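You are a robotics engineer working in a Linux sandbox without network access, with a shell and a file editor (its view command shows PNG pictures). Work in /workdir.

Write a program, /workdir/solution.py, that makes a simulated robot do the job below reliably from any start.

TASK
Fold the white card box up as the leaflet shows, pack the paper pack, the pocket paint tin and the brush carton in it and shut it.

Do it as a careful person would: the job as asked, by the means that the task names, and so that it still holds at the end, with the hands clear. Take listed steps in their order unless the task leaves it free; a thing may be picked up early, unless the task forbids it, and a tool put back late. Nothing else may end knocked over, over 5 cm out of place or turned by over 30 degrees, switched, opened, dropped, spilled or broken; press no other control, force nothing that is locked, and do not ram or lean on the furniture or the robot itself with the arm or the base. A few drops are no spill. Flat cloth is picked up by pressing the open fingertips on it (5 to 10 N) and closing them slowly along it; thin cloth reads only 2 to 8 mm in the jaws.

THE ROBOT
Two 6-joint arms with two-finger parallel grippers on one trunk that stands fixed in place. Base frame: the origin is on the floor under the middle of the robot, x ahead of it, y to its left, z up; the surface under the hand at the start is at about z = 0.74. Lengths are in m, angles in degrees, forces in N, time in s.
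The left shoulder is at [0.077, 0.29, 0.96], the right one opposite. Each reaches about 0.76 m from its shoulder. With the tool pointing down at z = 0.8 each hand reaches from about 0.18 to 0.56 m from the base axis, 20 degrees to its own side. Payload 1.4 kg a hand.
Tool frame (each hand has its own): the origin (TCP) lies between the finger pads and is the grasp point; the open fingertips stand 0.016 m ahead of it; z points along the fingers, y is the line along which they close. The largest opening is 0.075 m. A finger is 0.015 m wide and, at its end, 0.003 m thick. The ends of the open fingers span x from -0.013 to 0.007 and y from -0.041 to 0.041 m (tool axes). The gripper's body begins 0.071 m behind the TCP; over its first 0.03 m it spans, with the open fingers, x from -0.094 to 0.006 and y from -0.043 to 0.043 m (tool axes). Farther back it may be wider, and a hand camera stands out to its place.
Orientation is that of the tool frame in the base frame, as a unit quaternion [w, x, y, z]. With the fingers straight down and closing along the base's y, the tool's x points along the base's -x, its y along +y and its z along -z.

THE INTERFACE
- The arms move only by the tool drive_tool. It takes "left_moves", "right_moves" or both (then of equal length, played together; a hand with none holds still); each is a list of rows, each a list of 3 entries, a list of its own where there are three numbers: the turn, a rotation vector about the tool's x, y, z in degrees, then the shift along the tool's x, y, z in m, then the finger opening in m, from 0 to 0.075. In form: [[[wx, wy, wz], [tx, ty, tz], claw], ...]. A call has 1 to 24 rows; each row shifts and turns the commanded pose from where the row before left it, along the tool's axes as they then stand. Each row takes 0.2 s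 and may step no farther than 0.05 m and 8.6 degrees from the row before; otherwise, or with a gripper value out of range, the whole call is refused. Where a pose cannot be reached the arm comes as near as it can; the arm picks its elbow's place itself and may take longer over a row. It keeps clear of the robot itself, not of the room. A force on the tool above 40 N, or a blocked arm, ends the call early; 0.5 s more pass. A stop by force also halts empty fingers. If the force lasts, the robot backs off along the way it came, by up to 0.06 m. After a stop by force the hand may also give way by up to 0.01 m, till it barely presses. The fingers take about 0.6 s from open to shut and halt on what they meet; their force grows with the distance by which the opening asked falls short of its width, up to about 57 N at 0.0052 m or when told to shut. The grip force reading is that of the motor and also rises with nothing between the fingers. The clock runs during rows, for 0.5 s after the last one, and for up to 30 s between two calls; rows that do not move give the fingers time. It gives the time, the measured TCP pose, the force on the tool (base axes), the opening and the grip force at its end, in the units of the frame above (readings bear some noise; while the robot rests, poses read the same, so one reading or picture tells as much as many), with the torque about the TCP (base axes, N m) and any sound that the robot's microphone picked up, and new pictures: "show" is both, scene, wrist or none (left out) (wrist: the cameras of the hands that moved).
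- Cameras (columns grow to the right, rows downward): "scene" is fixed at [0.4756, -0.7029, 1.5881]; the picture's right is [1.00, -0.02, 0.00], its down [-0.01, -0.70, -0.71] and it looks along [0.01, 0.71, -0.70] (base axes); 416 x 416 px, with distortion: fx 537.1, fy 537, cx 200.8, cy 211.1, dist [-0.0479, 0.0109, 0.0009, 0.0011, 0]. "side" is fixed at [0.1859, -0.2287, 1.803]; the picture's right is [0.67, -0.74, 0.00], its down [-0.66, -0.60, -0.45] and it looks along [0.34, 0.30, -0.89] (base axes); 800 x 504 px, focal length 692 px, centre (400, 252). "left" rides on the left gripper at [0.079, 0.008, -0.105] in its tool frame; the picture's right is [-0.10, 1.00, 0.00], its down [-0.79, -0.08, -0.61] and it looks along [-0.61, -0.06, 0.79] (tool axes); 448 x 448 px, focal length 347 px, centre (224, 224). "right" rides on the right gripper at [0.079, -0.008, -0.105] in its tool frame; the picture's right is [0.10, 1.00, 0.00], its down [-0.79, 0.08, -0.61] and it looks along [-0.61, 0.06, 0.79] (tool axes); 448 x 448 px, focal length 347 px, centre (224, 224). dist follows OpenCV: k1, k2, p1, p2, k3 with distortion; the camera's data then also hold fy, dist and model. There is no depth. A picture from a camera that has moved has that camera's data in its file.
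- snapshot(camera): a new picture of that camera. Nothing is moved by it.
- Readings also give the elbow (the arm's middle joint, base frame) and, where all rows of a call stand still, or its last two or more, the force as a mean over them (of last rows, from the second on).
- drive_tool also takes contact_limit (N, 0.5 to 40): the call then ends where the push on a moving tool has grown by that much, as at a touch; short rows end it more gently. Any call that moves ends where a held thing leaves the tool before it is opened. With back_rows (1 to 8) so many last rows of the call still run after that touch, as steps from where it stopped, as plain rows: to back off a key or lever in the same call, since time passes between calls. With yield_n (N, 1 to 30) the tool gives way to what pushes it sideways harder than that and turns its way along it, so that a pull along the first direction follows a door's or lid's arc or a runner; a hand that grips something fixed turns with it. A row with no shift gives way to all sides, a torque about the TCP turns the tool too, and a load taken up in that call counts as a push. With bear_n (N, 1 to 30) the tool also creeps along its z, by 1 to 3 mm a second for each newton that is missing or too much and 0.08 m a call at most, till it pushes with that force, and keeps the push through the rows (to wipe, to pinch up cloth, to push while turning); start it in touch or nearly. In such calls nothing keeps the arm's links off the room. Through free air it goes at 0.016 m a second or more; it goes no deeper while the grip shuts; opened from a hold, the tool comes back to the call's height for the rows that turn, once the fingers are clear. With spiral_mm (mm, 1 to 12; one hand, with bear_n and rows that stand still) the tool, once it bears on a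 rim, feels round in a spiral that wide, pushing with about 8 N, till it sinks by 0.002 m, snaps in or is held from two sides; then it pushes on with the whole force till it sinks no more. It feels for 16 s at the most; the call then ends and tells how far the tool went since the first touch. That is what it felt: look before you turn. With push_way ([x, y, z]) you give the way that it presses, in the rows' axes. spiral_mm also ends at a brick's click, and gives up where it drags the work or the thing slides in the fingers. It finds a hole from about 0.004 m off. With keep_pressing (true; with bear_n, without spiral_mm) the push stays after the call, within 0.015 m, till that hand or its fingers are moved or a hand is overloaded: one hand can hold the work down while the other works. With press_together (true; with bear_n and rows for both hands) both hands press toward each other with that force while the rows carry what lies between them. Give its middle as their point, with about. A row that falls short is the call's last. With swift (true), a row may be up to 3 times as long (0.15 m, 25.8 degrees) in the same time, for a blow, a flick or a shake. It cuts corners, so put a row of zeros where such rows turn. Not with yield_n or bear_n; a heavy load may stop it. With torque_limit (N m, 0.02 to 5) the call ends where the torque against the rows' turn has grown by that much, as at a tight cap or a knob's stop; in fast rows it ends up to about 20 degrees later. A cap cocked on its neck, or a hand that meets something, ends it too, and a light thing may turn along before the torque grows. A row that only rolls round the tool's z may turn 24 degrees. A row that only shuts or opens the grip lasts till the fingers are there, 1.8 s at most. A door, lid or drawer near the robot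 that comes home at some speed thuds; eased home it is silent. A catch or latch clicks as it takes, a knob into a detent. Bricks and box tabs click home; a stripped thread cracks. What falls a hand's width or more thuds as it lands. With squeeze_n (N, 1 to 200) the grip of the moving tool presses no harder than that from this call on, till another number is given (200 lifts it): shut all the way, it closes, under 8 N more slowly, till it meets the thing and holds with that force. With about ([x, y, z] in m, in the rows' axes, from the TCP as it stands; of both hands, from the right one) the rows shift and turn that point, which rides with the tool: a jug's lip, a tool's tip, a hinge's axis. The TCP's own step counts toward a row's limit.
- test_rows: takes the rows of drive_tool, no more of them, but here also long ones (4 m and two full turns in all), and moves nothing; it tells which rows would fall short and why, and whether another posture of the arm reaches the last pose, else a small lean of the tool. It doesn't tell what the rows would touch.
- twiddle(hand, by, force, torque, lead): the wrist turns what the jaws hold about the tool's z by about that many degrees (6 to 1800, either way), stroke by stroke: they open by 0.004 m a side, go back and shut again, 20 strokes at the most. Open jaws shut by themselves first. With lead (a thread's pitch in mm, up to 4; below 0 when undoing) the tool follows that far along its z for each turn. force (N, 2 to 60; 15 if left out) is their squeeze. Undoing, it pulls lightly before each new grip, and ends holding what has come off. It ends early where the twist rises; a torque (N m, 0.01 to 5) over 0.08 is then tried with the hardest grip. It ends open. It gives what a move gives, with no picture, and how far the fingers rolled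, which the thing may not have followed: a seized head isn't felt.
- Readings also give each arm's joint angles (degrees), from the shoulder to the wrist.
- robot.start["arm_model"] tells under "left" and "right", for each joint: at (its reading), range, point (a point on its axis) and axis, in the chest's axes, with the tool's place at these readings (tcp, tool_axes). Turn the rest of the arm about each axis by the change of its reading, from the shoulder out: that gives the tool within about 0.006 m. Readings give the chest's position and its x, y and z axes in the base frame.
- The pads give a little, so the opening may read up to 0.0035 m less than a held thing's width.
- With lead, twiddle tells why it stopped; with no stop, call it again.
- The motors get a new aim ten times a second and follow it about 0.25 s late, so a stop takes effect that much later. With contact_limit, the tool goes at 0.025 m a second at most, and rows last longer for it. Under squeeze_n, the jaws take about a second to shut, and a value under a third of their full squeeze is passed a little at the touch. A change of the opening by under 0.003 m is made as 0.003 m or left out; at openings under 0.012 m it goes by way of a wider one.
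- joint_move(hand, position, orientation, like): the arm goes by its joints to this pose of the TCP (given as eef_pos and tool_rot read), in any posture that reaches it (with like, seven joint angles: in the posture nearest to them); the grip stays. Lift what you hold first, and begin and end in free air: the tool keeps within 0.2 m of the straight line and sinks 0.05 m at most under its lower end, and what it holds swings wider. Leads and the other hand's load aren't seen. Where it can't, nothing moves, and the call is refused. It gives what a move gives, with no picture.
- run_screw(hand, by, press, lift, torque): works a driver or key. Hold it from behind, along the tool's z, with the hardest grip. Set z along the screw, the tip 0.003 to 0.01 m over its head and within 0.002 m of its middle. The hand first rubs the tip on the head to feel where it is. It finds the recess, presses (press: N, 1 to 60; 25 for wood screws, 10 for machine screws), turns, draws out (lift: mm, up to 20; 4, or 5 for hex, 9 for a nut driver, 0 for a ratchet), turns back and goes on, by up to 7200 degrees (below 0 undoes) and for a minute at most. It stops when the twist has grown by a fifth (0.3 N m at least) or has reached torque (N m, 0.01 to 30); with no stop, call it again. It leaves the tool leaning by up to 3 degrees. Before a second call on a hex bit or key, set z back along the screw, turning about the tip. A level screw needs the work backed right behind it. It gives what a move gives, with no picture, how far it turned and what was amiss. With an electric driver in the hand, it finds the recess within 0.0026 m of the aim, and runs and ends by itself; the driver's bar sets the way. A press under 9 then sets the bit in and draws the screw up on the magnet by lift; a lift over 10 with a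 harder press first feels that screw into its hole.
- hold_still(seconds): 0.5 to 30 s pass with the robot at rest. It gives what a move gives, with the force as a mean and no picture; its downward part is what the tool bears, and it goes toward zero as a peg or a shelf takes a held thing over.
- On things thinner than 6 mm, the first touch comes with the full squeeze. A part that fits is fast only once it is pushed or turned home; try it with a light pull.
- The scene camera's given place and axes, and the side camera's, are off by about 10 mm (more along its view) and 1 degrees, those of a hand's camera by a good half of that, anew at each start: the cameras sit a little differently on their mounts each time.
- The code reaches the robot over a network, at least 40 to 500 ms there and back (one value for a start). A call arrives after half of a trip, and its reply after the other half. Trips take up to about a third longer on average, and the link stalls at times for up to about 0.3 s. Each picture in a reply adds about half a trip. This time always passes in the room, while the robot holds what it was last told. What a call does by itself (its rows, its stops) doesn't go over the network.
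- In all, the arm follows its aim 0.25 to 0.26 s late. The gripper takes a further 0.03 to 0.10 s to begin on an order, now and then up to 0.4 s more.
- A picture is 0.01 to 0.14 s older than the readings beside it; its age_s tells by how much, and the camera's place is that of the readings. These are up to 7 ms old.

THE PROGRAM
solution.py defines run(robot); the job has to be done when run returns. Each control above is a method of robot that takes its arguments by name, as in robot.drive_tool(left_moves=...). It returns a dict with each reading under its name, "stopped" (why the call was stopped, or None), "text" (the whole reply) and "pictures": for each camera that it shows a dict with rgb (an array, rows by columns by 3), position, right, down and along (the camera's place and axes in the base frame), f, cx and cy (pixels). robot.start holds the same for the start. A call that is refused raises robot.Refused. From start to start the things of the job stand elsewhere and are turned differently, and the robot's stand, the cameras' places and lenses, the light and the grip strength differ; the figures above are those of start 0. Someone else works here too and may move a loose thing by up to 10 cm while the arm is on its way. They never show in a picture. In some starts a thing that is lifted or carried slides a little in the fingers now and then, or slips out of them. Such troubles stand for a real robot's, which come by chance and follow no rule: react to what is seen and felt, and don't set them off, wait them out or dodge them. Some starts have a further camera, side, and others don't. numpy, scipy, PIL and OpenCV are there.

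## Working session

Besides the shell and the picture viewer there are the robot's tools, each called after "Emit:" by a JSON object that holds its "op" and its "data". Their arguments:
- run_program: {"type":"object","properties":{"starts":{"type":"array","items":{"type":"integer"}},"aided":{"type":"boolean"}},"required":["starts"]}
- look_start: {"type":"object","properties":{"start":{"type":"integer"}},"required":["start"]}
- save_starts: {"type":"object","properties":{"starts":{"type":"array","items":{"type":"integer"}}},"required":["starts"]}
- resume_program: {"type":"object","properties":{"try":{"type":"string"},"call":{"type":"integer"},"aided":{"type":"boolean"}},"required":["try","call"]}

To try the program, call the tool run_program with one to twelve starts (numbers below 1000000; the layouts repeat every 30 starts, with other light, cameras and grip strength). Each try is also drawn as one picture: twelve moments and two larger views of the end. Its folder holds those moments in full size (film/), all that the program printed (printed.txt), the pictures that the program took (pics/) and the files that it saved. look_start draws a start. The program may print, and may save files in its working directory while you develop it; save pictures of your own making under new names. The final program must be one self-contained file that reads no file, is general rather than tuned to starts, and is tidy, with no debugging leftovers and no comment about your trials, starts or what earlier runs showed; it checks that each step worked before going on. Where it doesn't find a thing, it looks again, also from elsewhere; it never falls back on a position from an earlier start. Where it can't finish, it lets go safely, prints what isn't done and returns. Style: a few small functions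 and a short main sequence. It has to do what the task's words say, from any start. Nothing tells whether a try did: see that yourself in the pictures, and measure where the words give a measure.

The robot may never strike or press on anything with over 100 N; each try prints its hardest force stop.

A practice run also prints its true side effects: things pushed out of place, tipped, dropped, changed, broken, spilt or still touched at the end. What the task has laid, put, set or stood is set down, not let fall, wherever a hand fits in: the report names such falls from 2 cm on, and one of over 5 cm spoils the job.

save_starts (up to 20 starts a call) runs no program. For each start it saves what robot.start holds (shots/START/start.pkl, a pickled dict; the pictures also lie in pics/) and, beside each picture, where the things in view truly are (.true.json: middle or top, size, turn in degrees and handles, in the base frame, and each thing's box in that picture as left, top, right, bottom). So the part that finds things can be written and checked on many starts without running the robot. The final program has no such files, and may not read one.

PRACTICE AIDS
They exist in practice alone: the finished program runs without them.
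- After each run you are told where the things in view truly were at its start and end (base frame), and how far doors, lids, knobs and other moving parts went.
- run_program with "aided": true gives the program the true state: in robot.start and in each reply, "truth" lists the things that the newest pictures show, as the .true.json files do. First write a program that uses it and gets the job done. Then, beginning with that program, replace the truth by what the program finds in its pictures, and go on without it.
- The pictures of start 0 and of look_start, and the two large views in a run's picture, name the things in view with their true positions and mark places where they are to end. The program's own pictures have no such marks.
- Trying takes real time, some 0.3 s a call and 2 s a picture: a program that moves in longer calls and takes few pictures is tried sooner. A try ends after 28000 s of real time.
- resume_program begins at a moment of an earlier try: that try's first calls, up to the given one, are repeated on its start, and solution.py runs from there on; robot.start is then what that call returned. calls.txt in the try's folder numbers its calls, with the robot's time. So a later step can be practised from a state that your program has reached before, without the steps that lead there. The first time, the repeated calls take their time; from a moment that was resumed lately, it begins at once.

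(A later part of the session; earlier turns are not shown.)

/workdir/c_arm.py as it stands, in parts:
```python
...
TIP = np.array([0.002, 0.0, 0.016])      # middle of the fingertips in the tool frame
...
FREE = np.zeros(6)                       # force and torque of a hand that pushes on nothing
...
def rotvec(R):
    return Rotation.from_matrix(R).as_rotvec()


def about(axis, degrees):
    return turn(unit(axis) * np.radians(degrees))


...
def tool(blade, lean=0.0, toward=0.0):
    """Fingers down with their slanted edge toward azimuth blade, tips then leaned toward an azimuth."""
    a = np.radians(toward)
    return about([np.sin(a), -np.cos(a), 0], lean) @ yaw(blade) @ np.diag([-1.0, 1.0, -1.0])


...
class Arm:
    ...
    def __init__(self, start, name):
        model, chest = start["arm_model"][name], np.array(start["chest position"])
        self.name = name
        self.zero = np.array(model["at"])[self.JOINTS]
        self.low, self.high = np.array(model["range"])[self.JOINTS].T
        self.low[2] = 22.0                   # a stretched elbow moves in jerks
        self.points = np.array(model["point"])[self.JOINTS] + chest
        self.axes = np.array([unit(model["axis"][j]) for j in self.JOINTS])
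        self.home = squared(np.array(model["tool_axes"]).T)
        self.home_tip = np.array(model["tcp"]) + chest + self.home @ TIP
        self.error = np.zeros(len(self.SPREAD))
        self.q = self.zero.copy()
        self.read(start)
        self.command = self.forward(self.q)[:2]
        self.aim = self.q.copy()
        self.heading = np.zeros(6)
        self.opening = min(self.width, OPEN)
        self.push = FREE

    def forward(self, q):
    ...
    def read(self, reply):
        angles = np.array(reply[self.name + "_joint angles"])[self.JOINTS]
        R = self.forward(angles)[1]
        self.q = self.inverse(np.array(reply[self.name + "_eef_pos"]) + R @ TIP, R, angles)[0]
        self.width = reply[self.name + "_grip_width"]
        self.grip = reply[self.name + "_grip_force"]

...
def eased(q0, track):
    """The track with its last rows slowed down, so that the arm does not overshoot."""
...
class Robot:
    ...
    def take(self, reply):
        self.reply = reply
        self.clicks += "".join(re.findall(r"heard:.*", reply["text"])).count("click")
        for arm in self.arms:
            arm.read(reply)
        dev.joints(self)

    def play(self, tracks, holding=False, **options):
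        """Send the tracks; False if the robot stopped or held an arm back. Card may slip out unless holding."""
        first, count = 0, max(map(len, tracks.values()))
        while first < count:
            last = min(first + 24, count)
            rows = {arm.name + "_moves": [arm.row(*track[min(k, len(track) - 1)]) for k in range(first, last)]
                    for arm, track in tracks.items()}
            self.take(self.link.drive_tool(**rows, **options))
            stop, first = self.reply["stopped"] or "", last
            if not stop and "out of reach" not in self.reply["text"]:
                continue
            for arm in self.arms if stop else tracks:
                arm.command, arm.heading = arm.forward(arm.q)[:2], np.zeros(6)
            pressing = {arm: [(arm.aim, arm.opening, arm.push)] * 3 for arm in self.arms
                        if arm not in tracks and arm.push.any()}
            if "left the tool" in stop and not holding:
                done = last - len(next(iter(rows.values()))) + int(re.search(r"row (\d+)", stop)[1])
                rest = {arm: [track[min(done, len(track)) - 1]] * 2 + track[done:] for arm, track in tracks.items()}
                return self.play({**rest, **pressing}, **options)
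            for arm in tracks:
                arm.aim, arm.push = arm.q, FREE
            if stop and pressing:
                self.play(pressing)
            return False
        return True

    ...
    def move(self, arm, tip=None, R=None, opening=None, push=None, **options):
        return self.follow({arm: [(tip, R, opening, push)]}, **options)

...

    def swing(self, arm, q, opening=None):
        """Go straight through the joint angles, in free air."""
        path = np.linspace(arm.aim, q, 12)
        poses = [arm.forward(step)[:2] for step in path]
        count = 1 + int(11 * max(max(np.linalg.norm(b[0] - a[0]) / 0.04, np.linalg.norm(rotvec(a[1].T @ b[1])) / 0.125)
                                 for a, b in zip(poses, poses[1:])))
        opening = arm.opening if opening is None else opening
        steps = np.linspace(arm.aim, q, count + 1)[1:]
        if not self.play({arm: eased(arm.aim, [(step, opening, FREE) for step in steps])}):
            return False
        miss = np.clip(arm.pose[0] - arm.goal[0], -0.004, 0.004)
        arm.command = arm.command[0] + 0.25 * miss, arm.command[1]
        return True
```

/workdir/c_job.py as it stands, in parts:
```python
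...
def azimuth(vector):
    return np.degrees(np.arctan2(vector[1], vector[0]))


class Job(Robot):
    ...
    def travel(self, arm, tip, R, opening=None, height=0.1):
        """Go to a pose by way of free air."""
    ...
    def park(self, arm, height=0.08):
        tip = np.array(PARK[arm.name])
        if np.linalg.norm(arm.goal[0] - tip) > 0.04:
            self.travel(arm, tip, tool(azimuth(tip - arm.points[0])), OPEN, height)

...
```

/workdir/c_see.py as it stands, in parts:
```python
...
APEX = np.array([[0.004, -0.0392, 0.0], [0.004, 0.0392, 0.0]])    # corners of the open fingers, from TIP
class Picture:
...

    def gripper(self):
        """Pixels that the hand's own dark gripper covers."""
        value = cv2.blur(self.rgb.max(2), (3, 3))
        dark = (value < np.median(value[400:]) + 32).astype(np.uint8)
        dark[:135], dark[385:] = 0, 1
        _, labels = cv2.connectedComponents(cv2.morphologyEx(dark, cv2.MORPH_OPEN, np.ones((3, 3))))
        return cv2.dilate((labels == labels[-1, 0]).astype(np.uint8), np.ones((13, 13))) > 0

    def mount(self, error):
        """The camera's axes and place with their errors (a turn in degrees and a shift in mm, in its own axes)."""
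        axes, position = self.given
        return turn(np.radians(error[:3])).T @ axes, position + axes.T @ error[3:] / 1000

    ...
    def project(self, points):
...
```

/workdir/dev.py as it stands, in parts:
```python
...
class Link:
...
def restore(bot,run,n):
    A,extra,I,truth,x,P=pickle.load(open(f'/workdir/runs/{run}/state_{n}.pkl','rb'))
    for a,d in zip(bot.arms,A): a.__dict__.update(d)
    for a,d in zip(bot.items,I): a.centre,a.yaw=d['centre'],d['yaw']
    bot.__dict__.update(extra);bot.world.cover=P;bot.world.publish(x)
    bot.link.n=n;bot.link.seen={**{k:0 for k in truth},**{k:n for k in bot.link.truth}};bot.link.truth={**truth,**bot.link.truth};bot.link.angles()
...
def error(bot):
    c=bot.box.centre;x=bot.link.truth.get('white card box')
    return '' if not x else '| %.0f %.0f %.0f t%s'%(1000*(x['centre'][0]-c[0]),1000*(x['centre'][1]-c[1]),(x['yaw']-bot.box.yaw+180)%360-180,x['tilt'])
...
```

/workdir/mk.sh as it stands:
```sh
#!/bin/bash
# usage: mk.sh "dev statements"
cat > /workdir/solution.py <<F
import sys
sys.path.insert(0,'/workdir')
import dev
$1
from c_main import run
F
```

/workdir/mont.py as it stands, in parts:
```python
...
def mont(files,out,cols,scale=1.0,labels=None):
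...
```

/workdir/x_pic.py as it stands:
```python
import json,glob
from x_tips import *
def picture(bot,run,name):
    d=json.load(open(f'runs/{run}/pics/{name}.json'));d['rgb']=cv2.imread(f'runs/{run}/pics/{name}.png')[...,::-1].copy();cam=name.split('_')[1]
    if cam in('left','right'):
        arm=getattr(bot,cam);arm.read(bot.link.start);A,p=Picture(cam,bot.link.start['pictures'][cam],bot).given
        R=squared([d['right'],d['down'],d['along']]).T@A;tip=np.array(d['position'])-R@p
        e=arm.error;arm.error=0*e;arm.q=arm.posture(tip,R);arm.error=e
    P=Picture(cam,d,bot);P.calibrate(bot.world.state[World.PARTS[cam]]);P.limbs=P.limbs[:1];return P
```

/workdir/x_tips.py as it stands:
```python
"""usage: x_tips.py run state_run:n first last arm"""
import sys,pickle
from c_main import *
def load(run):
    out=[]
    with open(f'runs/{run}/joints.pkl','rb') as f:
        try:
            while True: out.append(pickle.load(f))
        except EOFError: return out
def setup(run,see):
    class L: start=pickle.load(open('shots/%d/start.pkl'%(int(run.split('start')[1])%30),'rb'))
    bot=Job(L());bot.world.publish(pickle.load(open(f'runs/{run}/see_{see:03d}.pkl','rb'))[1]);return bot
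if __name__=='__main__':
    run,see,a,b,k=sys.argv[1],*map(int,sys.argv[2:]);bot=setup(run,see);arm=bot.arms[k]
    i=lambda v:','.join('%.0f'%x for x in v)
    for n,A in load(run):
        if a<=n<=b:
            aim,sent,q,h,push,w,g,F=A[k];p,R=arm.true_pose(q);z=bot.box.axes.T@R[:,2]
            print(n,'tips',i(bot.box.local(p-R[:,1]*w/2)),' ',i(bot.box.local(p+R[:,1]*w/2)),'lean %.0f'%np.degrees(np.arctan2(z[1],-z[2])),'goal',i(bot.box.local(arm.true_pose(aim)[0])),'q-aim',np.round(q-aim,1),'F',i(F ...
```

```bash
cd /workdir; ls runs/095_start10/pics | awk -F_ '{print $2}' | sort | uniq -c; cat mont.py; cat > t_g.py <<'E'
from x_tips import *
import glob
from mont import mont
J=dict(load('095_start10'))
fs=[]
for f in sorted(glob.glob('runs/095_start10/pics/*_left.png')+glob.glob('runs/095_start10/pics/*_right.png')):
    n=int(f.split('/')[-1].split('_')[0]);cam=f.split('_')[-1][:-4]
    k=max(m for m in J if m<=n) if n>=min(J) else min(J)
    w=J[k][cam=='right'][5];fs.append((round(w*1000),cam,f))
print([(w,c[0],f.split('/')[-1][:3]) for w,c,f in fs])
E
python3 t_g.py
```

```text
     69 left.json
     69 left.png
     43 right.json
     43 right.png
      7 scene.json
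      7 scene.png
     63 side.json
     63 side.png
import sys,cv2,numpy as np
def mont(files,out,cols,scale=1.0,labels=None):
    ims=[cv2.imread(f) if isinstance(f,str) else f for f in files]
    ims=[i if i is not None else np.zeros((10,10,3),np.uint8) for i in ims]
    ims=[cv2.resize(i,None,fx=scale,fy=scale,interpolation=cv2.INTER_CUBIC if scale>1 else cv2.INTER_AREA) for i in ims]
    h=max(i.shape[0] for i in ims);w=max(i.shape[1] for i in ims)
    rows=(len(ims)+cols-1)//cols
    M=np.zeros((rows*h,cols*w,3),np.uint8)
    for k,i in enumerate(ims):
        r,c=divmod(k,cols);M[r*h:r*h+i.shape[0],c*w:c*w+i.shape[1]]=i
        if labels: cv2.putText(M,str(labels[k]),(c*w+4,r*h+16),0,0.55,(0,255,255),2)
    cv2.imwrite(out,M)
if __name__=='__main__':
    out,cols,scale=sys.argv[1],int(sys.argv[2]),float(sys.argv[3])
    fs=sys.argv[4:]
    mont(fs,out,cols,scale,[f.split('/')[-1][:-4] for f in fs])
[(75, 'l', '000'), (75, 'r', '000'), (75, 'l', '011'), (75, 'l', '013'), (75, 'l', '016'), (75, 'l', '018'), (58, 'l', '021'), (75, 'l', '032'), (75, 'l', '044'), (75, 'l', '053'), (75, 'r', '059'), (75, 'r', '061'), (75, 'r', '065'), (75, 'r', '067'), (75, 'l', '083'), (75, 'l', '092'), (2, 'l', '097'), (33, 'l', '107'), (75, 'l', '118'), (2, 'l', '130'), (69, 'l', '142'), (74, 'l', '147'), (60, 'l', '155'), (2, 'l', '158'), (60, 'l', '169'), (75, 'l', '180'), (71, 'l', '188'), (75, 'l', '202'), (72, 'l', '210'), (60, 'l', '227'), (2, 'l', '235'), (75, 'l', '251'), (67, 'l', '256'), (74, 'l', '264'), (2, 'l', '273'), (0, 'l', '286'), (0, 'l', '289'), (0, 'l', '298'), (0, 'l', '308'), (0, 'l', '317'), (12, 'l', '329'), (75, 'r', '337'), (9, 'r', '390'), (74, 'l', '395'), (75, 'l', '405'), (2, 'l', '414'), (23, 'l', '425'), (75, 'l', '435'), (75, 'l', '439'), (75, 'l', '449'),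 (75, 'l', '456'), (75, 'l', '465'), (75, 'l', '476'), (75, 'l', '486'), (75, 'l', '489'), (55, 'l', '493'), (75, 'l', '502'), (75, 'l', '511'), (45, 'l', '522'), (75, 'r', '533'), (75, 'r', '535'), (75, 'l', '545'), (75, 'l', '547'), (75, 'l', '551'), (75, 'l', '553'), (75, 'l', '559'), (75, 'l', '561'), (75, 'l', '568'), (75, 'l', '573'), (75, 'l', '578'), (75, 'l', '580'), (75, 'l', '586'), (75, 'r', '589'), (75, 'r', '591'), (75, 'r', '599'), (75, 'r', '602'), (75, 'r', '604'), (75, 'r', '606'), (75, 'r', '608'), (75, 'r', '610'), (75, 'r', '612'), (75, 'l', '615'), (75, 'l', '617'), (75, 'r', '620'), (75, 'r', '632'), (75, 'r', '634'), (75, 'r', '637'), (75, 'r', '639'), (75, 'r', '641'), (75, 'r', '643'), (75, 'r', '645'), (75, 'r', '647'), (75, 'r', '649'), (75, 'r', '651'), (75, 'r', '653'), (75, 'r', '655'), (75, 'l', '658'), (75, 'l', '660'), (75, 'r', '663'), (75, 'r', '675'), (75, 'r', '677'), (75, 'r', '680'), (75, 'r', '682'), (75, 'r', '684'), (75, 'r', '686'), (75, 'r', '688'), (75, 'r', '690'), (75, 'r', '692'), (75, 'l', '695'), (75, 'l', '697'), (75, 'r', '700'), (75, 'r', '702')]
```

```bash
cd /workdir; P=runs/095_start10/pics; python3 mont.py v/a.png 3 0.8 $P/011_left.png $P/155_left.png $P/551_left.png $P/599_right.png $P/059_right.png $(ls runs/090*/pics/*_right.png | tail -1)
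```

```text
(no output)
```

View /workdir/v/a.png

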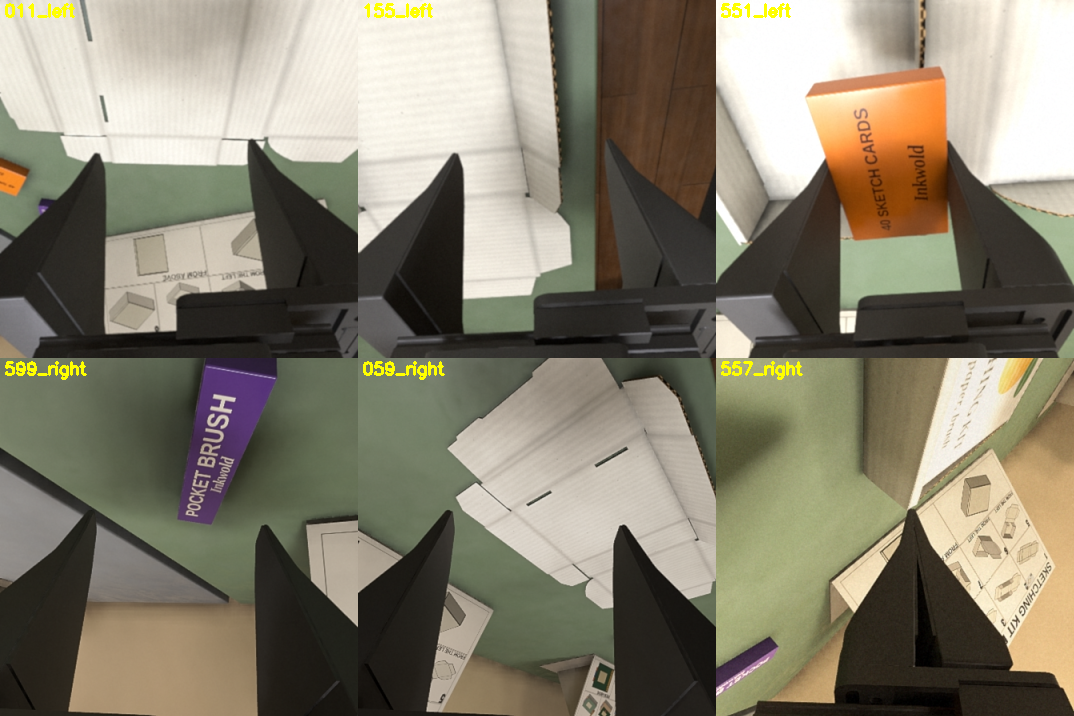

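```bash
cd /workdir; python3 - <<'E'
s=open('c_see.py').read()
a=s.index('    def gripper(self):');b=s.index('    def mount(self')
s=s[:a]+'''    def gripper(self):
        """Pixels that the hand's own gripper covers: a wedge below each fingertip, and the lowest rows."""
        self.axes, self.position = self.mount(self.arm.error[-6:])
        (rows, columns), share = np.indices(self.white.shape), self.arm.width / OPEN
        hidden = rows > 360
        for side, (column, row) in zip((-1, 1), self.project(APEX * [1, share, 1])):
            out, below = side * (columns - column), rows - row + 12
            hidden |= (below > 0) & (out > -13 - 0.08 * below) & (out < 11 + (0.6 + 0.45 * share) * below)
        return hidden

'''+s[b:]
open('c_see.py','w').write(s)
E
cat > t_c.py <<'E'
from x_pic import *
from mont import mont
bot=setup('095_start10',520)
ims=[]
for name,w in (('011_left',.075),('155_left',.075),('551_left',.053),('599_right',.075),('059_right',.075),('169_left',.06)):
    cam=name[4:];arm=getattr(bot,cam)
    P=picture(bot,'095_start10',name);arm.width=w;H=P.gripper()
    im=P.rgb[...,::-1].copy();im[H]=im[H]//2+np.uint8([0,0,100]);ims.append(im)
mont(ims,'v/a.png',3,0.6)
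for n,A in load('096_start10'):
    if n<=562: print(n,*[np.round(A[1][k]) for k in (0,1,2)])
E
python3 t_c.py; cat runs/096_start10/log.txt | head -40
```

```text
528 [-50.  -1. 104.  79.  91.   0.] [-50.  -2. 105.  79.  90.  -0.] [-45.  -1.  99.  83.  95.   5.]
529 [ 29.  56.  57.  55. 117.  62.] [ 30.  57.  56.  55. 118.  62.] [ 29.  59.  56.  57. 118.  61.]
531 [ 29.  56.  57.  55. 117.  62.] [ 30.  57.  56.  55. 118.  62.] [ 29.  59.  56.  57. 119.  61.]
532 [ 29.  56.  57.  55. 117.  62.] [ 30.  57.  56.  55. 118.  62.] [ 29.  60.  56.  57. 118.  61.]
533 [ 29.  55.  53.  60. 117.  62.] [ 30.  53.  52.  60. 118.  62.] [ 29.  60.  50.  63. 119.  61.]
534 [-50.  -1. 104.  79.  91.   0.] [-50.  -2. 105.  79.  90.  -0.] [-45.  -1. 100.  82.  96.   6.]
536 [ 29.  55.  58.  55. 117.  62.] [ 30.  56.  57.  54. 118.  62.] [ 29.  59.  56.  58. 118.  61.]
539 [ 22.  64.  39.  68. 102.  48.] [ 22.  65.  38.  69. 101.  47.] [ 23.  69.  36.  72. 104.  48.]
541 [25. 23. 88. 56. 91.  0.] [25. 22. 89. 55. 90. -0.] [25. 29. 84. 60. 92.  1.]
543 [ 23.  63.  40.  70. 103.  58.] [ 23.  64.  40.  71. 104.  59.] [ 24.  69.  34.  75. 105.  58.]
545 [ 23.  11. 105.  66.  91.   0.] [ 22.  10. 105.  65.  90.  -0.] [ 23.  16. 101.  70.  92.   2.]
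547 [ 23.  59.  48.  67. 103.  58.] [ 24.  61.  47.  67. 104.  59.] [ 24.  65.  42.  73. 105.  58.]
549 [18. 38. 70. 39. 91.  0.] [18. 37. 70. 38. 90. -0.] [19. 46. 62. 45. 93.  1.]
551 [-2. 24. 87. 50. 91.  0.] [-2. 23. 88. 51. 90. -0.] [ 0. 29. 81. 55. 94.  0.]
553 [-50.  -1. 104.  79.  91.   0.] [-50.  -2. 105.  79.  90.  -0.] [-44.  -0.  98.  84.  95.   5.]
554 [-50.  -1. 104.  79.  91.   0.] [-50.  -2. 105.  79.  90.  -0.] [-44.  -0.  98.  84.  95.   5.]
556 [-50.  -1. 104.  79.  91.   0.] [-50.  -2. 105.  79.  90.  -0.] [-44.  -0.  98.  84.  95.   5.]
558 [-50.  -1. 104.  79.  91.   0.] [-50.  -2. 105.  79.  90.  -0.] [-44.  -0.  98.  84.  95.   5.]
559 [ 23.  70.  26.  77. 103.  58.] [ 24.  72.  25.  77. 104.  58.] [ 19.  73.  22.  84. 104.  53.]
560 [ 19.  73.  22.  84. 104.  53.] [ 24.  72.  25.  77. 104.  58.] [ 19.  73.  22.  84. 105.  54.]
561 [ 19.  73.  22.  84. 104.  53.] [ 19.  73.  22.  84. 104.  53.] [ 19.  73.  22.  83. 105.  54.]
562 [ 19.  70.  21.  86. 104.  53.] [ 19.  69.  22.  87. 104.  53.] [ 19.  71.  22.  85. 105.  54.]
== pack the brush carton t=1194 real=1162 saved at 527
530 brush carton NOT FOUND 576 -112 144 score 0.54 | -15 2 0 z8 t0
537 brush carton NOT FOUND 574 -112 144 score 0.48 | -13 2 0 z8 t0
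540 brush carton NOT FOUND 566 -120 153 score 0.48 | -5 10 -9 z8 t0
544 brush carton NOT FOUND 556 -114 144 score 0.45 | 5 4 0 z8 t0
548 brush carton NOT FOUND 548 -118 144 score 0.30 | 13 8 0 z8 t0
  ! 559 right hand out of reach, approached as far as the arm can: row 18 (row 18: joint 4 at its end (1 is at the shoulder); short by 0.01 m and 0.0 degrees)
Trouble: the brush carton is not to be seen
   at limit right [ 19.  70.  21.  86. 104.  53.] 0.0005
Not done: pack the brush carton, shut the box
```

View /workdir/v/a.png

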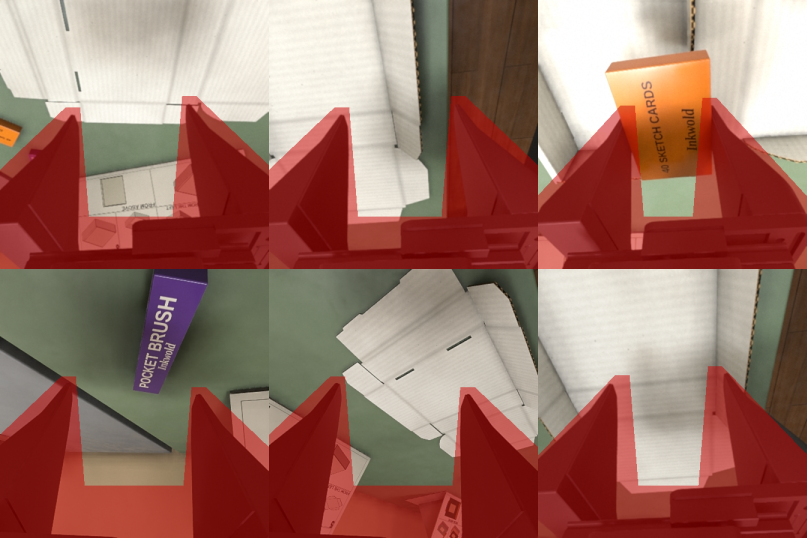

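```bash
cd /workdir; cat > t_d.py <<'E'
from x_tips import *
run=sys.argv[1];bot=setup(run,int(sys.argv[2]))
for k in (0,1):
    arm=bot.arms[k];last=None;print(arm.name)
    for n,A in load(run):
        aim,sent,q,h,push,w,g,F=A[k]
        p,R=arm.forward(q)[:2];p0,R0=arm.forward(aim)[:2]
        if p0[2]<0.81 or push.any(): continue
        e=np.r_[1000*(p-p0),np.degrees(rotvec(R@R0.T))]
        if last is None or np.abs(e-last)[:3].max()>5 or np.abs(e-last)[3:].max()>1.5: print(n,np.round(e[:3]),np.round(e[3:],1),'at',np.round(p0,2));last=e
E
python3 t_d.py 095_start10 520; grep -n "STOP\|  ! " runs/095_start10/log.txt | cut -c1-170
```

```text
left
1 [0. 0. 0.] [-0.  -0.   0.1] at [0.34 0.19 0.94]
72 [ 0. -1. -1.] [-0.6  0.1  2. ] at [0.46 0.25 0.83]
80 [ 1.  1. -1.] [-0.4 -0.2  0.4] at [0.48 0.24 0.82]
320 [-4.  0. -4.] [ 0.7  0.4 -0.7] at [0.44 0.2  0.84]
328 [-1. -4.  1.] [-0.9  0.5  0.1] at [0.44 0.12 0.82]
384 [-2. -0. -1.] [ 0.1 -0.   1.7] at [0.46 0.42 0.82]
385 [-1. -0. -0.] [-0.1  0.2  0. ] at [0.48 0.41 0.82]
556 [-2. -2. -2.] [-0.1  0.8 -1.5] at [0.45 0.07 0.91]
558 [ 4. -0.  1.] [-0.   0.  -0.5] at [0.19 0.46 0.97]
598 [-3. -2. -1.] [-0.2  0.6 -1.6] at [0.45 0.07 0.91]
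636 [3. 3. 3.] [ 0.  -0.2 -0.5] at [0.19 0.46 0.97]
right
1 [ 0.  0. -0.] [0. 0. 0.] at [ 0.28 -0.44  0.93]
334 [-3. -1. -5.] [-1.3 -0.2  1.4] at [0.36 0.13 0.84]
335 [ 2. -1.  4.] [-0.9 -0.1 -0.5] at [ 0.22 -0.46  0.97]
337 [-8. -3. -4.] [-1.3  1.2  1. ] at [0.36 0.1  0.83]
472 [ -9. -12. -32.] [-3.8  3.7 -0.6] at [0.33 0.13 0.84]
473 [ 1. -1. 13.] [-4.   4.  -0.2] at [ 0.22 -0.46  0.97]
475 [-16. -14. -24.] [-3.7  4.6  0. ] at [ 0.43 -0.1   0.82]
484 [-12.  -9. -26.] [-3.2  4.4 -0.1] at [0.39 0.02 0.82]
485 [ 5.  3. 18.] [-2.9  3.3  0.2] at [ 0.2  -0.46  0.97]
529 [-17. -13. -33.] [-3.9  5.1  0.3] at [ 0.57 -0.11  0.82]
535 [ -7.  -6. -31.] [-3.7  4.3  0.2] at [ 0.56 -0.11  0.84]
536 [ 4.  3. 19.] [-3.7  4.2 -0.1] at [ 0.2  -0.46  0.97]
538 [-13. -12. -33.] [-3.8  5.   0.1] at [ 0.57 -0.11  0.82]
541 [  3.  -1. -20.] [-3.3  3.4 -0.8] at [ 0.41 -0.14  0.91]
543 [-3. -0. -7.] [-3.5  4.2  0.8] at [ 0.3  -0.2   0.91]
545 [-14.  -8. -29.] [-3.9  4.9  0.5] at [ 0.54 -0.12  0.82]
547 [ -6.   0. -31.] [-3.8  5.1 -0.1] at [ 0.57 -0.14  0.91]
549 [ -7.  -7. -26.] [-3.5  4.3  0.2] at [ 0.56 -0.12  0.82]
551 [-0.  3. -7.] [-3.6  4.8 -0.4] at [ 0.47 -0.32  0.91]
553 [ 9.  7. 23.] [-3.2  3.4  1.5] at [ 0.2  -0.46  0.97]
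559 [-11.  -9. -26.] [-3.8  4.7  0. ] at [ 0.56 -0.11  0.82]
563 [  1.  -1. -10.] [-2.7  2.5  0. ] at [ 0.56 -0.11  0.84]
564 [ 8.  5. 24.] [-3.7  4.1  0. ] at [ 0.2  -0.46  0.97]
570 [ -6.  -7. -29.] [-3.5  4.5  0. ] at [ 0.57 -0.11  0.82]
581 [  8.   2. -11.] [-3.9  4.2 -1. ] at [ 0.41 -0.14  0.91]
583 [5. 6. 5.] [-3.6  4.2  1.1] at [ 0.3  -0.2   0.91]
585 [ -4.  -4. -18.] [-3.7  3.8  0.5] at [ 0.54 -0.12  0.82]
587 [ -6.  -4. -25.] [-3.9  5.5  0.2] at [ 0.55 -0.11  0.82]
589 [ -1.   1. -19.] [-3.6  3.6  0.4] at [ 0.52 -0.08  0.82]
593 [ 9.  8. -0.] [-2.9  4.1  1.5] at [ 0.47 -0.32  0.91]
595 [14.  9. 31.] [-3.1  3.3  1.4] at [ 0.2  -0.46  0.97]
601 [ -3.  -5. -18.] [-3.7  4.5 -0.1] at [ 0.56 -0.11  0.82]
605 [ 5.  2. -0.] [-2.7  2.  -0.1] at [ 0.56 -0.11  0.84]
606 [10.  7. 31.] [-3.9  4.  -0.1] at [ 0.2  -0.46  0.97]
612 [ -6.  -6. -20.] [-3.8  4.6  0.2] at [ 0.57 -0.11  0.82]
617 [ 7.  6. -7.] [-3.7  4.3 -0.1] at [ 0.41 -0.14  0.91]
619 [6. 2. 7.] [-3.4  4.2  0.6] at [ 0.3  -0.2   0.91]
621 [ -5.  -4. -15.] [-3.7  3.8  0.6] at [ 0.54 -0.12  0.82]
623 [ -8.  -6. -20.] [-3.9  5.4  0.1] at [ 0.55 -0.11  0.82]
627 [  3.   4. -18.] [-4.   4.9 -0.1] at [ 0.57 -0.14  0.91]
629 [7. 8. 4.] [-2.9  3.9  1.5] at [ 0.47 -0.32  0.91]
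631 [13.  7. 33.] [-3.1  3.3  1.6] at [ 0.2  -0.46  0.97]
637 [ -2.  -6. -16.] [-3.5  4.3  0. ] at [ 0.56 -0.11  0.82]
643 [ -4.  -6. -36.] [-3.6  3.5  0.1] at [ 0.53 -0.09  0.84]
644 [-2.  0. -0.] [-1.1  0.4 -0.6] at [ 0.2  -0.46  0.97]
98:  STOP 313 stopped in row 1 (right hand): the held thing left the tool; the commanded pose is now the measured one
105:  ! 327 heard: click, click
110:  ! 342 right hand out of reach, approached as far as the arm can: row 4 (row 4: the arm would meet the robot's body; short by 0.012 m and 2.0 degrees)
194:  ! 643 right hand out of reach, approached as far as the arm can: row 1 (row 1: joint 4 at its end (1 is at the shoulder); short by 0.015 m and 0.0 degrees)
```

```bash
cd /workdir; cat > t_e.py <<'E'
from x_tips import *
run='095_start10';bot=setup(run,520);arm=bot.right;J=dict(load(run))
for n in (340,341,342,343,642,643,644):
    if n not in J: continue
    aim,sent,q,h,push,w,g,F=J[n][1]
    p,R=arm.forward(q)[:2];p0,R0=arm.forward(sent)[:2]
    print(n,np.round(1000*(p0-p)),np.round(np.degrees(rotvec(R0@R.T)),1),np.round(sent-q,1))
E
python3 t_e.py; grep -n "^ *34[123]\b" runs/095_start10/calls.txt | cut -c1-400; ls runs/095_start10; grep -rl joint_move runs/*/calls.txt | head
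```

```text
341 [ -0.  -4. -14.] [-0.4  1.  -0.7] [-0.4  1.5  0.4 -0.8 -0.6  0.5]
342 [-21. -20. -39.] [-4.5  5.4  0.1] [ 0.2  4.   0.5  2.2 -2.8  0.7]
343 [-21. -20. -38.] [-4.4  5.4  0.1] [ 0.1  3.9  0.7  2.  -2.8  0.7]
642 [3. 5. 5.] [ 3.8 -2.2 -0.9] [ -0.6  -8.7  15.8 -10.6  -2.5   0.5]
643 [ 3.  5. 27.] [ 3.8 -2.2 -0.9] [-0.6 -7.9  9.3 -4.9 -2.5  0.5]
644 [ 1.  1. -0.] [ 1.1 -1.3  0.9] [-0.7  0.   0.  -0.1 -1.6 -1.5]
341:341 791.9 s drive_tool
342:342 793.7 s drive_tool
343:343 796.3 s drive_tool
calls.txt
film
film.png
joints.pkl
log.txt
pics
printed.txt
see_008.pkl
see_008_left.jpg
see_010.pkl
see_010_left.jpg
see_012.pkl
see_012_left.jpg
see_014.pkl
see_014_left.jpg
see_017.pkl
see_017_left.jpg
see_017_side.jpg
see_026.pkl
see_026_left.jpg
see_026_side.jpg
see_035.pkl
see_035_left.jpg
see_035_side.jpg
see_042.pkl
see_042_left.jpg
see_042_side.jpg
see_045.pkl
see_045_right.jpg
see_047.pkl
see_047_right.jpg
see_049.pkl
see_049_right.jpg
see_051.pkl
see_051_right.jpg
see_064.pkl
see_064_left.jpg
see_064_side.jpg
see_071.pkl
see_071_left.jpg
see_071_side.jpg
see_075.pkl
see_075_left.jpg
see_075_side.jpg
see_084.pkl
see_084_left.jpg
see_084_side.jpg
see_093.pkl
see_093_left.jpg
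see_093_side.jpg
see_103.pkl
see_103_left.jpg
see_103_side.jpg
see_113.pkl
see_113_left.jpg
see_113_side.jpg
see_117.pkl
see_117_left.jpg
see_117_side.jpg
see_124.pkl
see_124_left.jpg
see_124_side.jpg
see_127.pkl
see_127_left.jpg
see_127_side.jpg
see_137.pkl
see_137_left.jpg
see_137_side.jpg
see_147.pkl
see_147_left.jpg
see_147_side.jpg
see_154.pkl
see_154_left.jpg
see_154_side.jpg
see_166.pkl
see_166_left.jpg
see_166_side.jpg
see_173.pkl
see_173_left.jpg
see_173_side.jpg
see_188.pkl
see_188_left.jpg
see_188_side.jpg
see_195.pkl
see_195_left.jpg
see_195_side.jpg
see_210.pkl
see_210_left.jpg
see_210_side.jpg
see_214.pkl
see_214_left.jpg
see_214_side.jpg
see_221.pkl
see_221_left.jpg
see_221_side.jpg
see_229.pkl
see_229_left.jpg
see_229_side.jpg
see_241.pkl
see_241_left.jpg
see_241_side.jpg
see_244.pkl
see_244_left.jpg
see_244_side.jpg
see_253.pkl
see_253_left.jpg
see_253_side.jpg
see_262.pkl
see_262_left.jpg
see_262_side.jpg
see_271.pkl
see_271_left.jpg
see_271_side.jpg
see_282.pkl
see_282_left.jpg
see_282_side.jpg
see_290.pkl
see_290_right.jpg
see_290_side.jpg
see_340.pkl
see_340_right.jpg
see_340_side.jpg
see_345.pkl
see_345_left.jpg
see_345_side.jpg
see_354.pkl
see_354_left.jpg
see_354_side.jpg
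see_363.pkl
see_363_left.jpg
see_363_side.jpg
see_373.pkl
see_373_left.jpg
see_373_side.jpg
see_383.pkl
see_383_left.jpg
see_383_side.jpg
see_387.pkl
see_387_left.jpg
see_387_side.jpg
see_396.pkl
see_396_left.jpg
see_396_side.jpg
see_403.pkl
see_403_left.jpg
see_403_side.jpg
see_412.pkl
see_412_left.jpg
see_412_side.jpg
see_422.pkl
see_422_left.jpg
see_422_side.jpg
see_432.pkl
see_432_left.jpg
see_432_side.jpg
see_435.pkl
see_435_left.jpg
see_435_side.jpg
see_438.pkl
see_438_left.jpg
see_438_side.jpg
see_447.pkl
see_447_left.jpg
see_447_side.jpg
see_456.pkl
see_456_left.jpg
see_456_side.jpg
see_466.pkl
see_466_left.jpg
see_466_side.jpg
see_494.pkl
see_494_left.jpg
see_494_side.jpg
see_504.pkl
see_504_left.jpg
see_504_side.jpg
see_511.pkl
see_511_left.jpg
see_511_side.jpg
see_520.pkl
see_520_left.jpg
see_520_side.jpg
see_566.pkl
see_566_scene.jpg
see_566_side.jpg
see_608.pkl
see_608_scene.jpg
see_608_side.jpg
solution.py
state_0.pkl
state_113.pkl
state_14.pkl
state_147.pkl
state_166.pkl
state_188.pkl
state_210.pkl
state_241.pkl
state_282.pkl
state_336.pkl
state_474.pkl
state_501.pkl
state_527.pkl
state_61.pkl
runs/008_start18/calls.txt
```

```bash
cd /workdir; python3 - <<'E'
s=open('c_arm.py').read()
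s=s.replace('''            for arm in self.arms if stop else tracks:
                arm.command, arm.heading = arm.forward(arm.q)[:2], np.zeros(6)
''','''            for arm in self.arms if stop else tracks:
                arm.adrift = True
                if stop:
                    arm.command, arm.heading = arm.forward(arm.q)[:2], np.zeros(6)
''')
s=s.replace('''        self.command = self.forward(self.q)[:2]
''','''        self.command, self.adrift = self.forward(self.q)[:2], False
''')
a=s.index('    def swing(self')
s=s[:a]+'''    def anchor(self, arm):
        """Give the arm an absolute aim again, after a stop has left it uncertain."""
        tip, R = arm.forward(arm.aim)[:2]
        with contextlib.suppress(self.link.Refused):
            self.take(self.link.joint_move(hand=arm.name, position=(tip - R @ TIP).tolist(),
                                           orientation=np.roll(Rotation.from_matrix(R).as_quat(), 1).tolist(),
                                           like=np.insert(arm.aim, 2, 0).tolist()))
            arm.command, arm.adrift = arm.forward(arm.q if self.reply["stopped"] else arm.aim)[:2], bool(self.reply["stopped"])

    def swing(self, arm, q, opening=None):
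        """Go straight through the joint angles, in free air."""
        if arm.adrift:
            self.anchor(arm)
        path = np.linspace(arm.aim, q, 12)
        poses = [arm.forward(step)[:2] for step in path]
        count = 1 + int(11 * max(max(np.linalg.norm(b[0] - a[0]) / 0.04, np.linalg.norm(rotvec(a[1].T @ b[1])) / 0.125)
                                 for a, b in zip(poses, poses[1:])))
        opening = arm.opening if opening is None else opening
        steps = np.linspace(arm.aim, q, count + 1)[1:]
        return self.play({arm: eased(arm.aim, [(step, opening, FREE) for step in steps])})
'''
open('c_arm.py','w').write(s)
E
cat > solution.py <<'E'
import sys
sys.path.insert(0,'/workdir')
from c_main import *
def run(robot):
    bot=Job(dev.Link(robot));arm=bot.right
    def tour(t):
        for p in ((0.5,-0.1,0.85),(0.2,-0.47,0.97),(0.38,0.05,0.85)):
            p=np.array(p);bot.travel(arm,p,tool(azimuth(p-arm.points[0])))
            a,R=arm.forward(arm.q)[:2];b,S=arm.forward(arm.aim)[:2]
            print(t,np.round(1000*(a-b),1),np.round(np.degrees(rotvec(R@S.T)),2),bot.reply['time'])
    bot.park(bot.left)
    tour('clean')
    arm.command=arm.command[0]+[0.005,0.005,0.005],arm.command[1]@about([1,1,0],3)
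    tour('corrupt')
    bot.anchor(arm);print(bot.reply['text'][:700]);print(arm.q-arm.aim,arm.adrift)
    tour('synced')
    bot.move(arm,opening=0.0);bot.move(arm,opening=0.03);bot.move(arm)
    bot.anchor(arm);print(bot.reply['time'],arm.q-arm.aim,arm.adrift,arm.width)
    tour('again')
E
```

```text
(no output)
```

Emit:
{"op": "run_program", "data": {"starts": [10]}}

```text
start 10: the program crashed; ended at 3 s after 1 calls; force stops 0; side effects: none; picture: runs/097_start10/film.png
truly, at the start (base frame, m): white card box middle [0.391, 0.192, 0.741], turned -25.0 degrees; paper pack middle [0.427, -0.098, 0.748], turned -151.0 degrees; white card box inside top [0.392, 0.194, 0.743], turned -25.0 degrees; pocket paint tin middle [0.3, -0.127, 0.749], turned -124.0 degrees; brush carton middle [0.561, -0.11, 0.748], turned 144.0 degrees; white card box left side middle [0.29, 0.239, 0.741], turned to -0.0 degrees (shut 90.0, open 0.0); white card box front wall middle [0.349, 0.1, 0.741], turned to -0.0 degrees (shut 90.0, open 0.0); white card box left front ear middle [0.247, 0.146, 0.741], turned to -0.0 degrees (shut 90.0, open 0.0); white card box wall top middle [0.337, 0.074, 0.741], turned to -0.0 degrees (shut 90.0, open 0.0); white card box back wall middle [0.434, 0.285, 0.741], turned to -0.0 degrees (shut 90.0, open 0.0); white card box inner wall middle [0.325, 0.049, 0.741], turned to 0.0 degrees (shut 90.0, open 0.0); white card box left back ear middle [0.333, 0.331, 0.741], turned to 0.0 degrees (shut 90.0, open 0.0); white card box right side middle [0.493, 0.145, 0.741], turned to 0.0 degrees (shut 90.0, open 0.0); white card box right front ear middle [0.45, 0.052, 0.741], turned to -0.0 degrees (shut 90.0, open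 0.0); white card box right back ear middle [0.535, 0.237, 0.741], turned to 0.0 degrees (shut 90.0, open 0.0); white card box lid middle [0.474, 0.372, 0.741], turned to 0.0 degrees (shut 90.0, open 0.0)
truly, at the end (base frame, m): white card box middle [0.391, 0.192, 0.741], turned -25.0 degrees; paper pack middle [0.427, -0.098, 0.748], turned -151.0 degrees; white card box inside top [0.392, 0.194, 0.743], turned -25.0 degrees; pocket paint tin middle [0.3, -0.127, 0.749], turned -124.0 degrees; brush carton middle [0.561, -0.11, 0.748], turned 144.0 degrees; white card box left lid wing middle [0.384, 0.417, 0.741], turned to 0.0 degrees (shut 90.0, open 0.0); white card box left back ear middle [0.333, 0.331, 0.741], turned to 0.0 degrees (shut 90.0, open 0.0); brass thumb nut middle [0.319, 0.7, 0.746], turned -90.0 degrees; white card box left side middle [0.29, 0.239, 0.741], turned to -0.0 degrees (shut 90.0, open 0.0); brass thumb nut middle [0.319, 0.76, 0.746], turned -90.0 degrees; white page block middle [0.484, 0.666, 0.801], turned 0.0 degrees; white card box lid middle [0.474, 0.372, 0.741], turned to 0.0 degrees (shut 90.0, open 0.0); white card box back wall middle [0.434, 0.285, 0.741], turned to -0.0 degrees (shut 90.0, open 0.0); white card box lid flap middle [0.513, 0.456, 0.741], turned to 0.0 degrees (shut 90.0, open 0.0); blue divider middle [0.49, 0.711, 0.801], turned 0.0 degrees; white card box left front ear middle [0.247, 0.146, 0.741], turned to -0.0 degrees (shut 90.0, open 0.0)
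truly, parts that move: white card box left side turns from 90 (shut) to 0 (open) degrees: -0 at the start, -0 to -0 on the way, -0 at the end; white card box front wall turns from 90 (shut) to 0 (open) degrees: -0 at the start, -0 to -0 on the way, -0 at the end; white card box left front ear turns from 90 (shut) to 0 (open) degrees: -0 at the start, -0 to -0 on the way, -0 at the end; white card box wall top turns from 90 (shut) to 0 (open) degrees: -0 at the start, -0 to -0 on the way, -0 at the end; white card box back wall turns from 90 (shut) to 0 (open) degrees: -0 at the start, -0 to -0 on the way, -0 at the end; white card box inner wall turns from 90 (shut) to 0 (open) degrees: 0 at the start, 0 to 0 on the way, 0 at the end; white card box left back ear turns from 90 (shut) to 0 (open) degrees: 0 at the start, 0 to 0 on the way, 0 at the end; white card box right side turns from 90 (shut) to 0 (open) degrees: 0 at the start, 0 to 0 on the way, 0 at the end
Traceback (most recent call last):
  File "solution.py", line 12, in run
    tour('clean')
    ~~~~^^^^^^^^^
  File "solution.py", line 8, in tour
    p=np.array(p);bot.travel(arm,p,tool(azimuth(p-arm.points[0])))
                  ~~~~~~~~~~^^^^^^^^^^^^^^^^^^^^^^^^^^^^^^^^^^^^^^
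  File "/workdir/c_job.py", line 44, in travel
    raise Failed(f"the {arm.name} hand cannot get there")
c_arm.Failed: the right hand cannot get there
```

```bash
cd /workdir; cat runs/097*/log.txt
```

```text
(no output)
```

```bash
cd /workdir; sed -i 's/(0.5,-0.1,0.85)/(0.46,-0.15,0.85)/;s/(0.38,0.05,0.85)/(0.33,0.02,0.85)/' solution.py
```

```text
(no output)
```

Emit:
{"op": "run_program", "data": {"starts": [10], "aided": true}}

```text
start 10: the program ran to its end; ended at 62 s after 18 calls; force stops 0; side effects: none; picture: runs/098_start10/film.png
truly, at the start (base frame, m): white card box middle [0.391, 0.192, 0.741], turned -25.0 degrees; paper pack middle [0.427, -0.098, 0.748], turned -151.0 degrees; white card box inside top [0.392, 0.194, 0.743], turned -25.0 degrees; pocket paint tin middle [0.3, -0.127, 0.749], turned -124.0 degrees; brush carton middle [0.561, -0.11, 0.748], turned 144.0 degrees; white card box left side middle [0.29, 0.239, 0.741], turned to -0.0 degrees (shut 90.0, open 0.0); white card box front wall middle [0.349, 0.1, 0.741], turned to -0.0 degrees (shut 90.0, open 0.0); white card box left front ear middle [0.247, 0.146, 0.741], turned to -0.0 degrees (shut 90.0, open 0.0); white card box wall top middle [0.337, 0.074, 0.741], turned to -0.0 degrees (shut 90.0, open 0.0); white card box back wall middle [0.434, 0.285, 0.741], turned to -0.0 degrees (shut 90.0, open 0.0); white card box inner wall middle [0.325, 0.049, 0.741], turned to 0.0 degrees (shut 90.0, open 0.0); white card box left back ear middle [0.333, 0.331, 0.741], turned to 0.0 degrees (shut 90.0, open 0.0); white card box right side middle [0.493, 0.145, 0.741], turned to 0.0 degrees (shut 90.0, open 0.0); white card box right front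 ear middle [0.45, 0.052, 0.741], turned to -0.0 degrees (shut 90.0, open 0.0); white card box right back ear middle [0.535, 0.237, 0.741], turned to 0.0 degrees (shut 90.0, open 0.0); white card box lid middle [0.474, 0.372, 0.741], turned to 0.0 degrees (shut 90.0, open 0.0)
truly, at the end (base frame, m): white card box middle [0.391, 0.192, 0.741], turned -25.0 degrees; paper pack middle [0.427, -0.098, 0.748], turned -151.0 degrees; white card box inside top [0.392, 0.194, 0.743], turned -25.0 degrees; pocket paint tin middle [0.3, -0.127, 0.749], turned -124.0 degrees; brush carton middle [0.561, -0.11, 0.748], turned 144.0 degrees; white card box inner wall middle [0.325, 0.049, 0.741], turned to 0.0 degrees (shut 90.0, open 0.0); white card box wall top middle [0.337, 0.074, 0.741], turned to -0.0 degrees (shut 90.0, open 0.0); white card box front wall middle [0.349, 0.1, 0.741], turned to -0.0 degrees (shut 90.0, open 0.0); white card box right front ear middle [0.45, 0.052, 0.741], turned to -0.0 degrees (shut 90.0, open 0.0); white card box left front ear middle [0.247, 0.146, 0.741], turned to -0.0 degrees (shut 90.0, open 0.0); white card box right side middle [0.493, 0.145, 0.741], turned to 0.0 degrees (shut 90.0, open 0.0); white card box left side middle [0.29, 0.239, 0.741], turned to -0.0 degrees (shut 90.0, open 0.0); white card box back wall middle [0.434, 0.285, 0.741], turned to -0.0 degrees (shut 90.0, open 0.0); white card box left lid wing middle [0.384, 0.417, 0.741], turned to 0.0 degrees (shut 90.0, open 0.0); white card box left back ear middle [0.333, 0.331, 0.741], turned to 0.0 degrees (shut 90.0, open 0.0); white card box right back ear middle [0.535, 0.237, 0.741], turned to 0.0 degrees (shut 90.0, open 0.0)
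truly, parts that move: white card box left side turns from 90 (shut) to 0 (open) degrees: -0 at the start, -0 to -0 on the way, -0 at the end; white card box front wall turns from 90 (shut) to 0 (open) degrees: -0 at the start, -0 to -0 on the way, -0 at the end; white card box left front ear turns from 90 (shut) to 0 (open) degrees: -0 at the start, -0 to -0 on the way, -0 at the end; white card box wall top turns from 90 (shut) to 0 (open) degrees: -0 at the start, -0 to -0 on the way, -0 at the end; white card box back wall turns from 90 (shut) to 0 (open) degrees: -0 at the start, -0 to -0 on the way, -0 at the end; white card box inner wall turns from 90 (shut) to 0 (open) degrees: 0 at the start, 0 to 0 on the way, 0 at the end; white card box left back ear turns from 90 (shut) to 0 (open) degrees: 0 at the start, 0 to 0 on the way, 0 at the end; white card box right side turns from 90 (shut) to 0 (open) degrees: 0 at the start, 0 to 0 on the way, 0 at the end
```

```bash
cd /workdir; cat runs/098*/log.txt
```

```text
clean [-3.2 -0.8 -0.7] [ 0.16  1.02 -0.05] 6.8
clean [0.6 2.5 1. ] [-0.25  0.44 -1.06] 11.2
clean [-0.9 -3.4 -1.5] [-0.06  0.85 -0.24] 16.5
corrupt [ -9.9  -6.3 -21.4] [ 1.94  1.12 -0.96] 19.1
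corrupt [ -4.1  -8.3 -31.1] [ 3.24  0.17 -1.01] 23.7
corrupt [-8.1 -5.7 -7. ] [ 3.12  1.   -0.09] 29.1
time: 30.5
left_eef_pos: [0.1995, 0.473, 0.9862]
left_tool_rot: [-0.002, -0.427, 0.904, 0.003]
left_ft_force: [0.4, 1.5, 2.0]
left_wrist_torque: [0.03, -0.02, 0.04]
left_grip_width: 0.075
left_grip_force: 0.0
left_joint angles: [-50.8, -1.2, 0.0, 104.4, 76.9, 90.4, -0.1]
left_elbow: [0.0689, 0.3111, 1.2243]
right_eef_pos: [0.3359, 0.0247, 0.8709]
right_tool_rot: [0.016, -0.422, 0.906, 0.016]
right_ft_force: [-2.1, -4.2, -0.4]
right_wrist_torque: [0.05, -0.02, 0.06]
right_grip_width: 0.075
right_grip_force: 0.0
right_joint angles: [49.4, 46.0, 0.0, 64.7, 66.9, 89.1, -0.6]
right_elbow: [0.1969, -0.141, 1.1431]
chest position: [0.0, 0.0, 0.96]
chest axes: [[1.0, 0.0, 0.0], [0.0, 1.0, 0.0], [0.0
[-0.486 -1.542  1.234 -2.092 -0.907 -0.649] False
synced [-1.6  2.3 -1.7] [ 0.03  0.22 -0.35] 33.1
synced [-1.1 -0.6 -0.1] [-0.23  0.58 -0.86] 37.5
synced [-2.6 -0.  -2.1] [ 0.03  0.5  -0.14] 43.0
48.9 [-0.046  0.112  0.141 -0.154 -0.405  0.19 ] False 0.03
again [-1.3  1.1 -0.2] [-0.01  0.32 -0.65] 51.6
again [0.4 0.5 0. ] [-0.31  0.52 -0.76] 56.0
again [-1.7 -2.  -1.1] [ 0.09  0.72 -0.24] 61.4
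```

```bash
cd /workdir; sed -i "s/for a,d in zip(bot.arms,A): a.__dict__.update(d)/for a,d in zip(bot.arms,A): a.__dict__.update({'adrift':True,**d})/" dev.py; ./mk.sh "dev.RESUME=('095_start10',527);dev.ONCE=True"; cat t_dry.py | head -60
```

```text
"""ideal dry run: reach, arm clearance and body guard"""
import sys,pickle,io,contextlib as C
import c_main as M,c_fold,c_lid,c_item,c_roll,dev
from c_main import *
from x_hull import hull,clearance,hand_points
for n in('status','check','prised','item','lid_state','save','roll_state'): setattr(dev,n,lambda *a,**k:None)
LOG=[];dev.say=lambda *a:LOG.append('limit %s %s'%(a[1],a[3])) if a[0]=='at limit' and a[3]>0.002 else None
class L:
    start=pickle.load(open('shots/18/start.pkl','rb'));Refused=KeyError
    def hold_still(s,**k):pass
class Dry(Job):
    def play(s,tracks,holding=False,**o):
        for k in range(max(map(len,tracks.values()))):
            for a,t in tracks.items():
                a.aim,a.opening,a.push=t[min(k,len(t)-1)];a.q=a.aim;a.width=max(a.opening,s.thick if a is s.left else s.thick+0.005*(s.thick<0.01))
            s.rows+=1;s.clicks=2
            if k%3: continue
            s.gap=min(s.gap,clearance(*[hull(a,a.q) for a in s.arms]))
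            for a in tracks:
                p=hand_points(*a.pose,a.opening);p=p[p[:,2]<0.85]
                if len(p): s.near=min(s.near,p[:,0].min())
        return True
    def survey(s,arm,names=()):
        for n in names:
            if n!='top' and s.box[n]<25: s.world.expect(n,s.box[n]+15*(s.box[n]>2))
    def picture(s,n): return None
import os
if os.getenv('V'): dev.status=lambda bot,t='',a=None:(bot.gap<0.025 and print(t,'%.0f'%(1000*bot.gap)),setattr(bot,'gap',9))
c_lid.is_shut=lambda b:True
c_lid.lid_angle=lambda *a:152
def trial(place,verbose=True):
    bot=Dry(L());bot.place=np.array(place,float);bot.thick=0.003;bot.clicks=2;bot.rows=0;bot.gap=bot.near=9
    bot.world.reset(World.PLACE,place,1);bot.stand_clear();out=[]
    steps=[*[(n[0]+'S',fold_panel,bot.left,n,78,145) for n in("right side","left side")],*[(n[0]+n.split()[1][0]+'E',fold_ear,f"{n} ear",a) for n,a in(("left back",92),("right back",92),("right front",86),("left front",86))],("inner",fold_inner),("roll",fold_front),("lid",fold_lid),("shut",shut)]
    for name,f,*a in steps:
        bot.gap=bot.near=9;LOG.clear();e=''
        try: f(bot,*a)
        except Failed as x:
            import traceback;e='FAIL '+str(x)+' @'+'>'.join(t.name for t in traceback.extract_tb(x.__traceback__)[1:4]);bot.stand_clear()
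        if e or LOG or bot.gap<0.022 or bot.near<0.18: out.append('%s[%s gap%.0f x%.0f %s]'%(name,e,1000*bot.gap,1000*bot.near,max(LOG,default='')))
    print(place,bot.rows,*out,flush=True)
if __name__=='__main__':
    for a in sys.argv[1:]: trial(eval(a))
```

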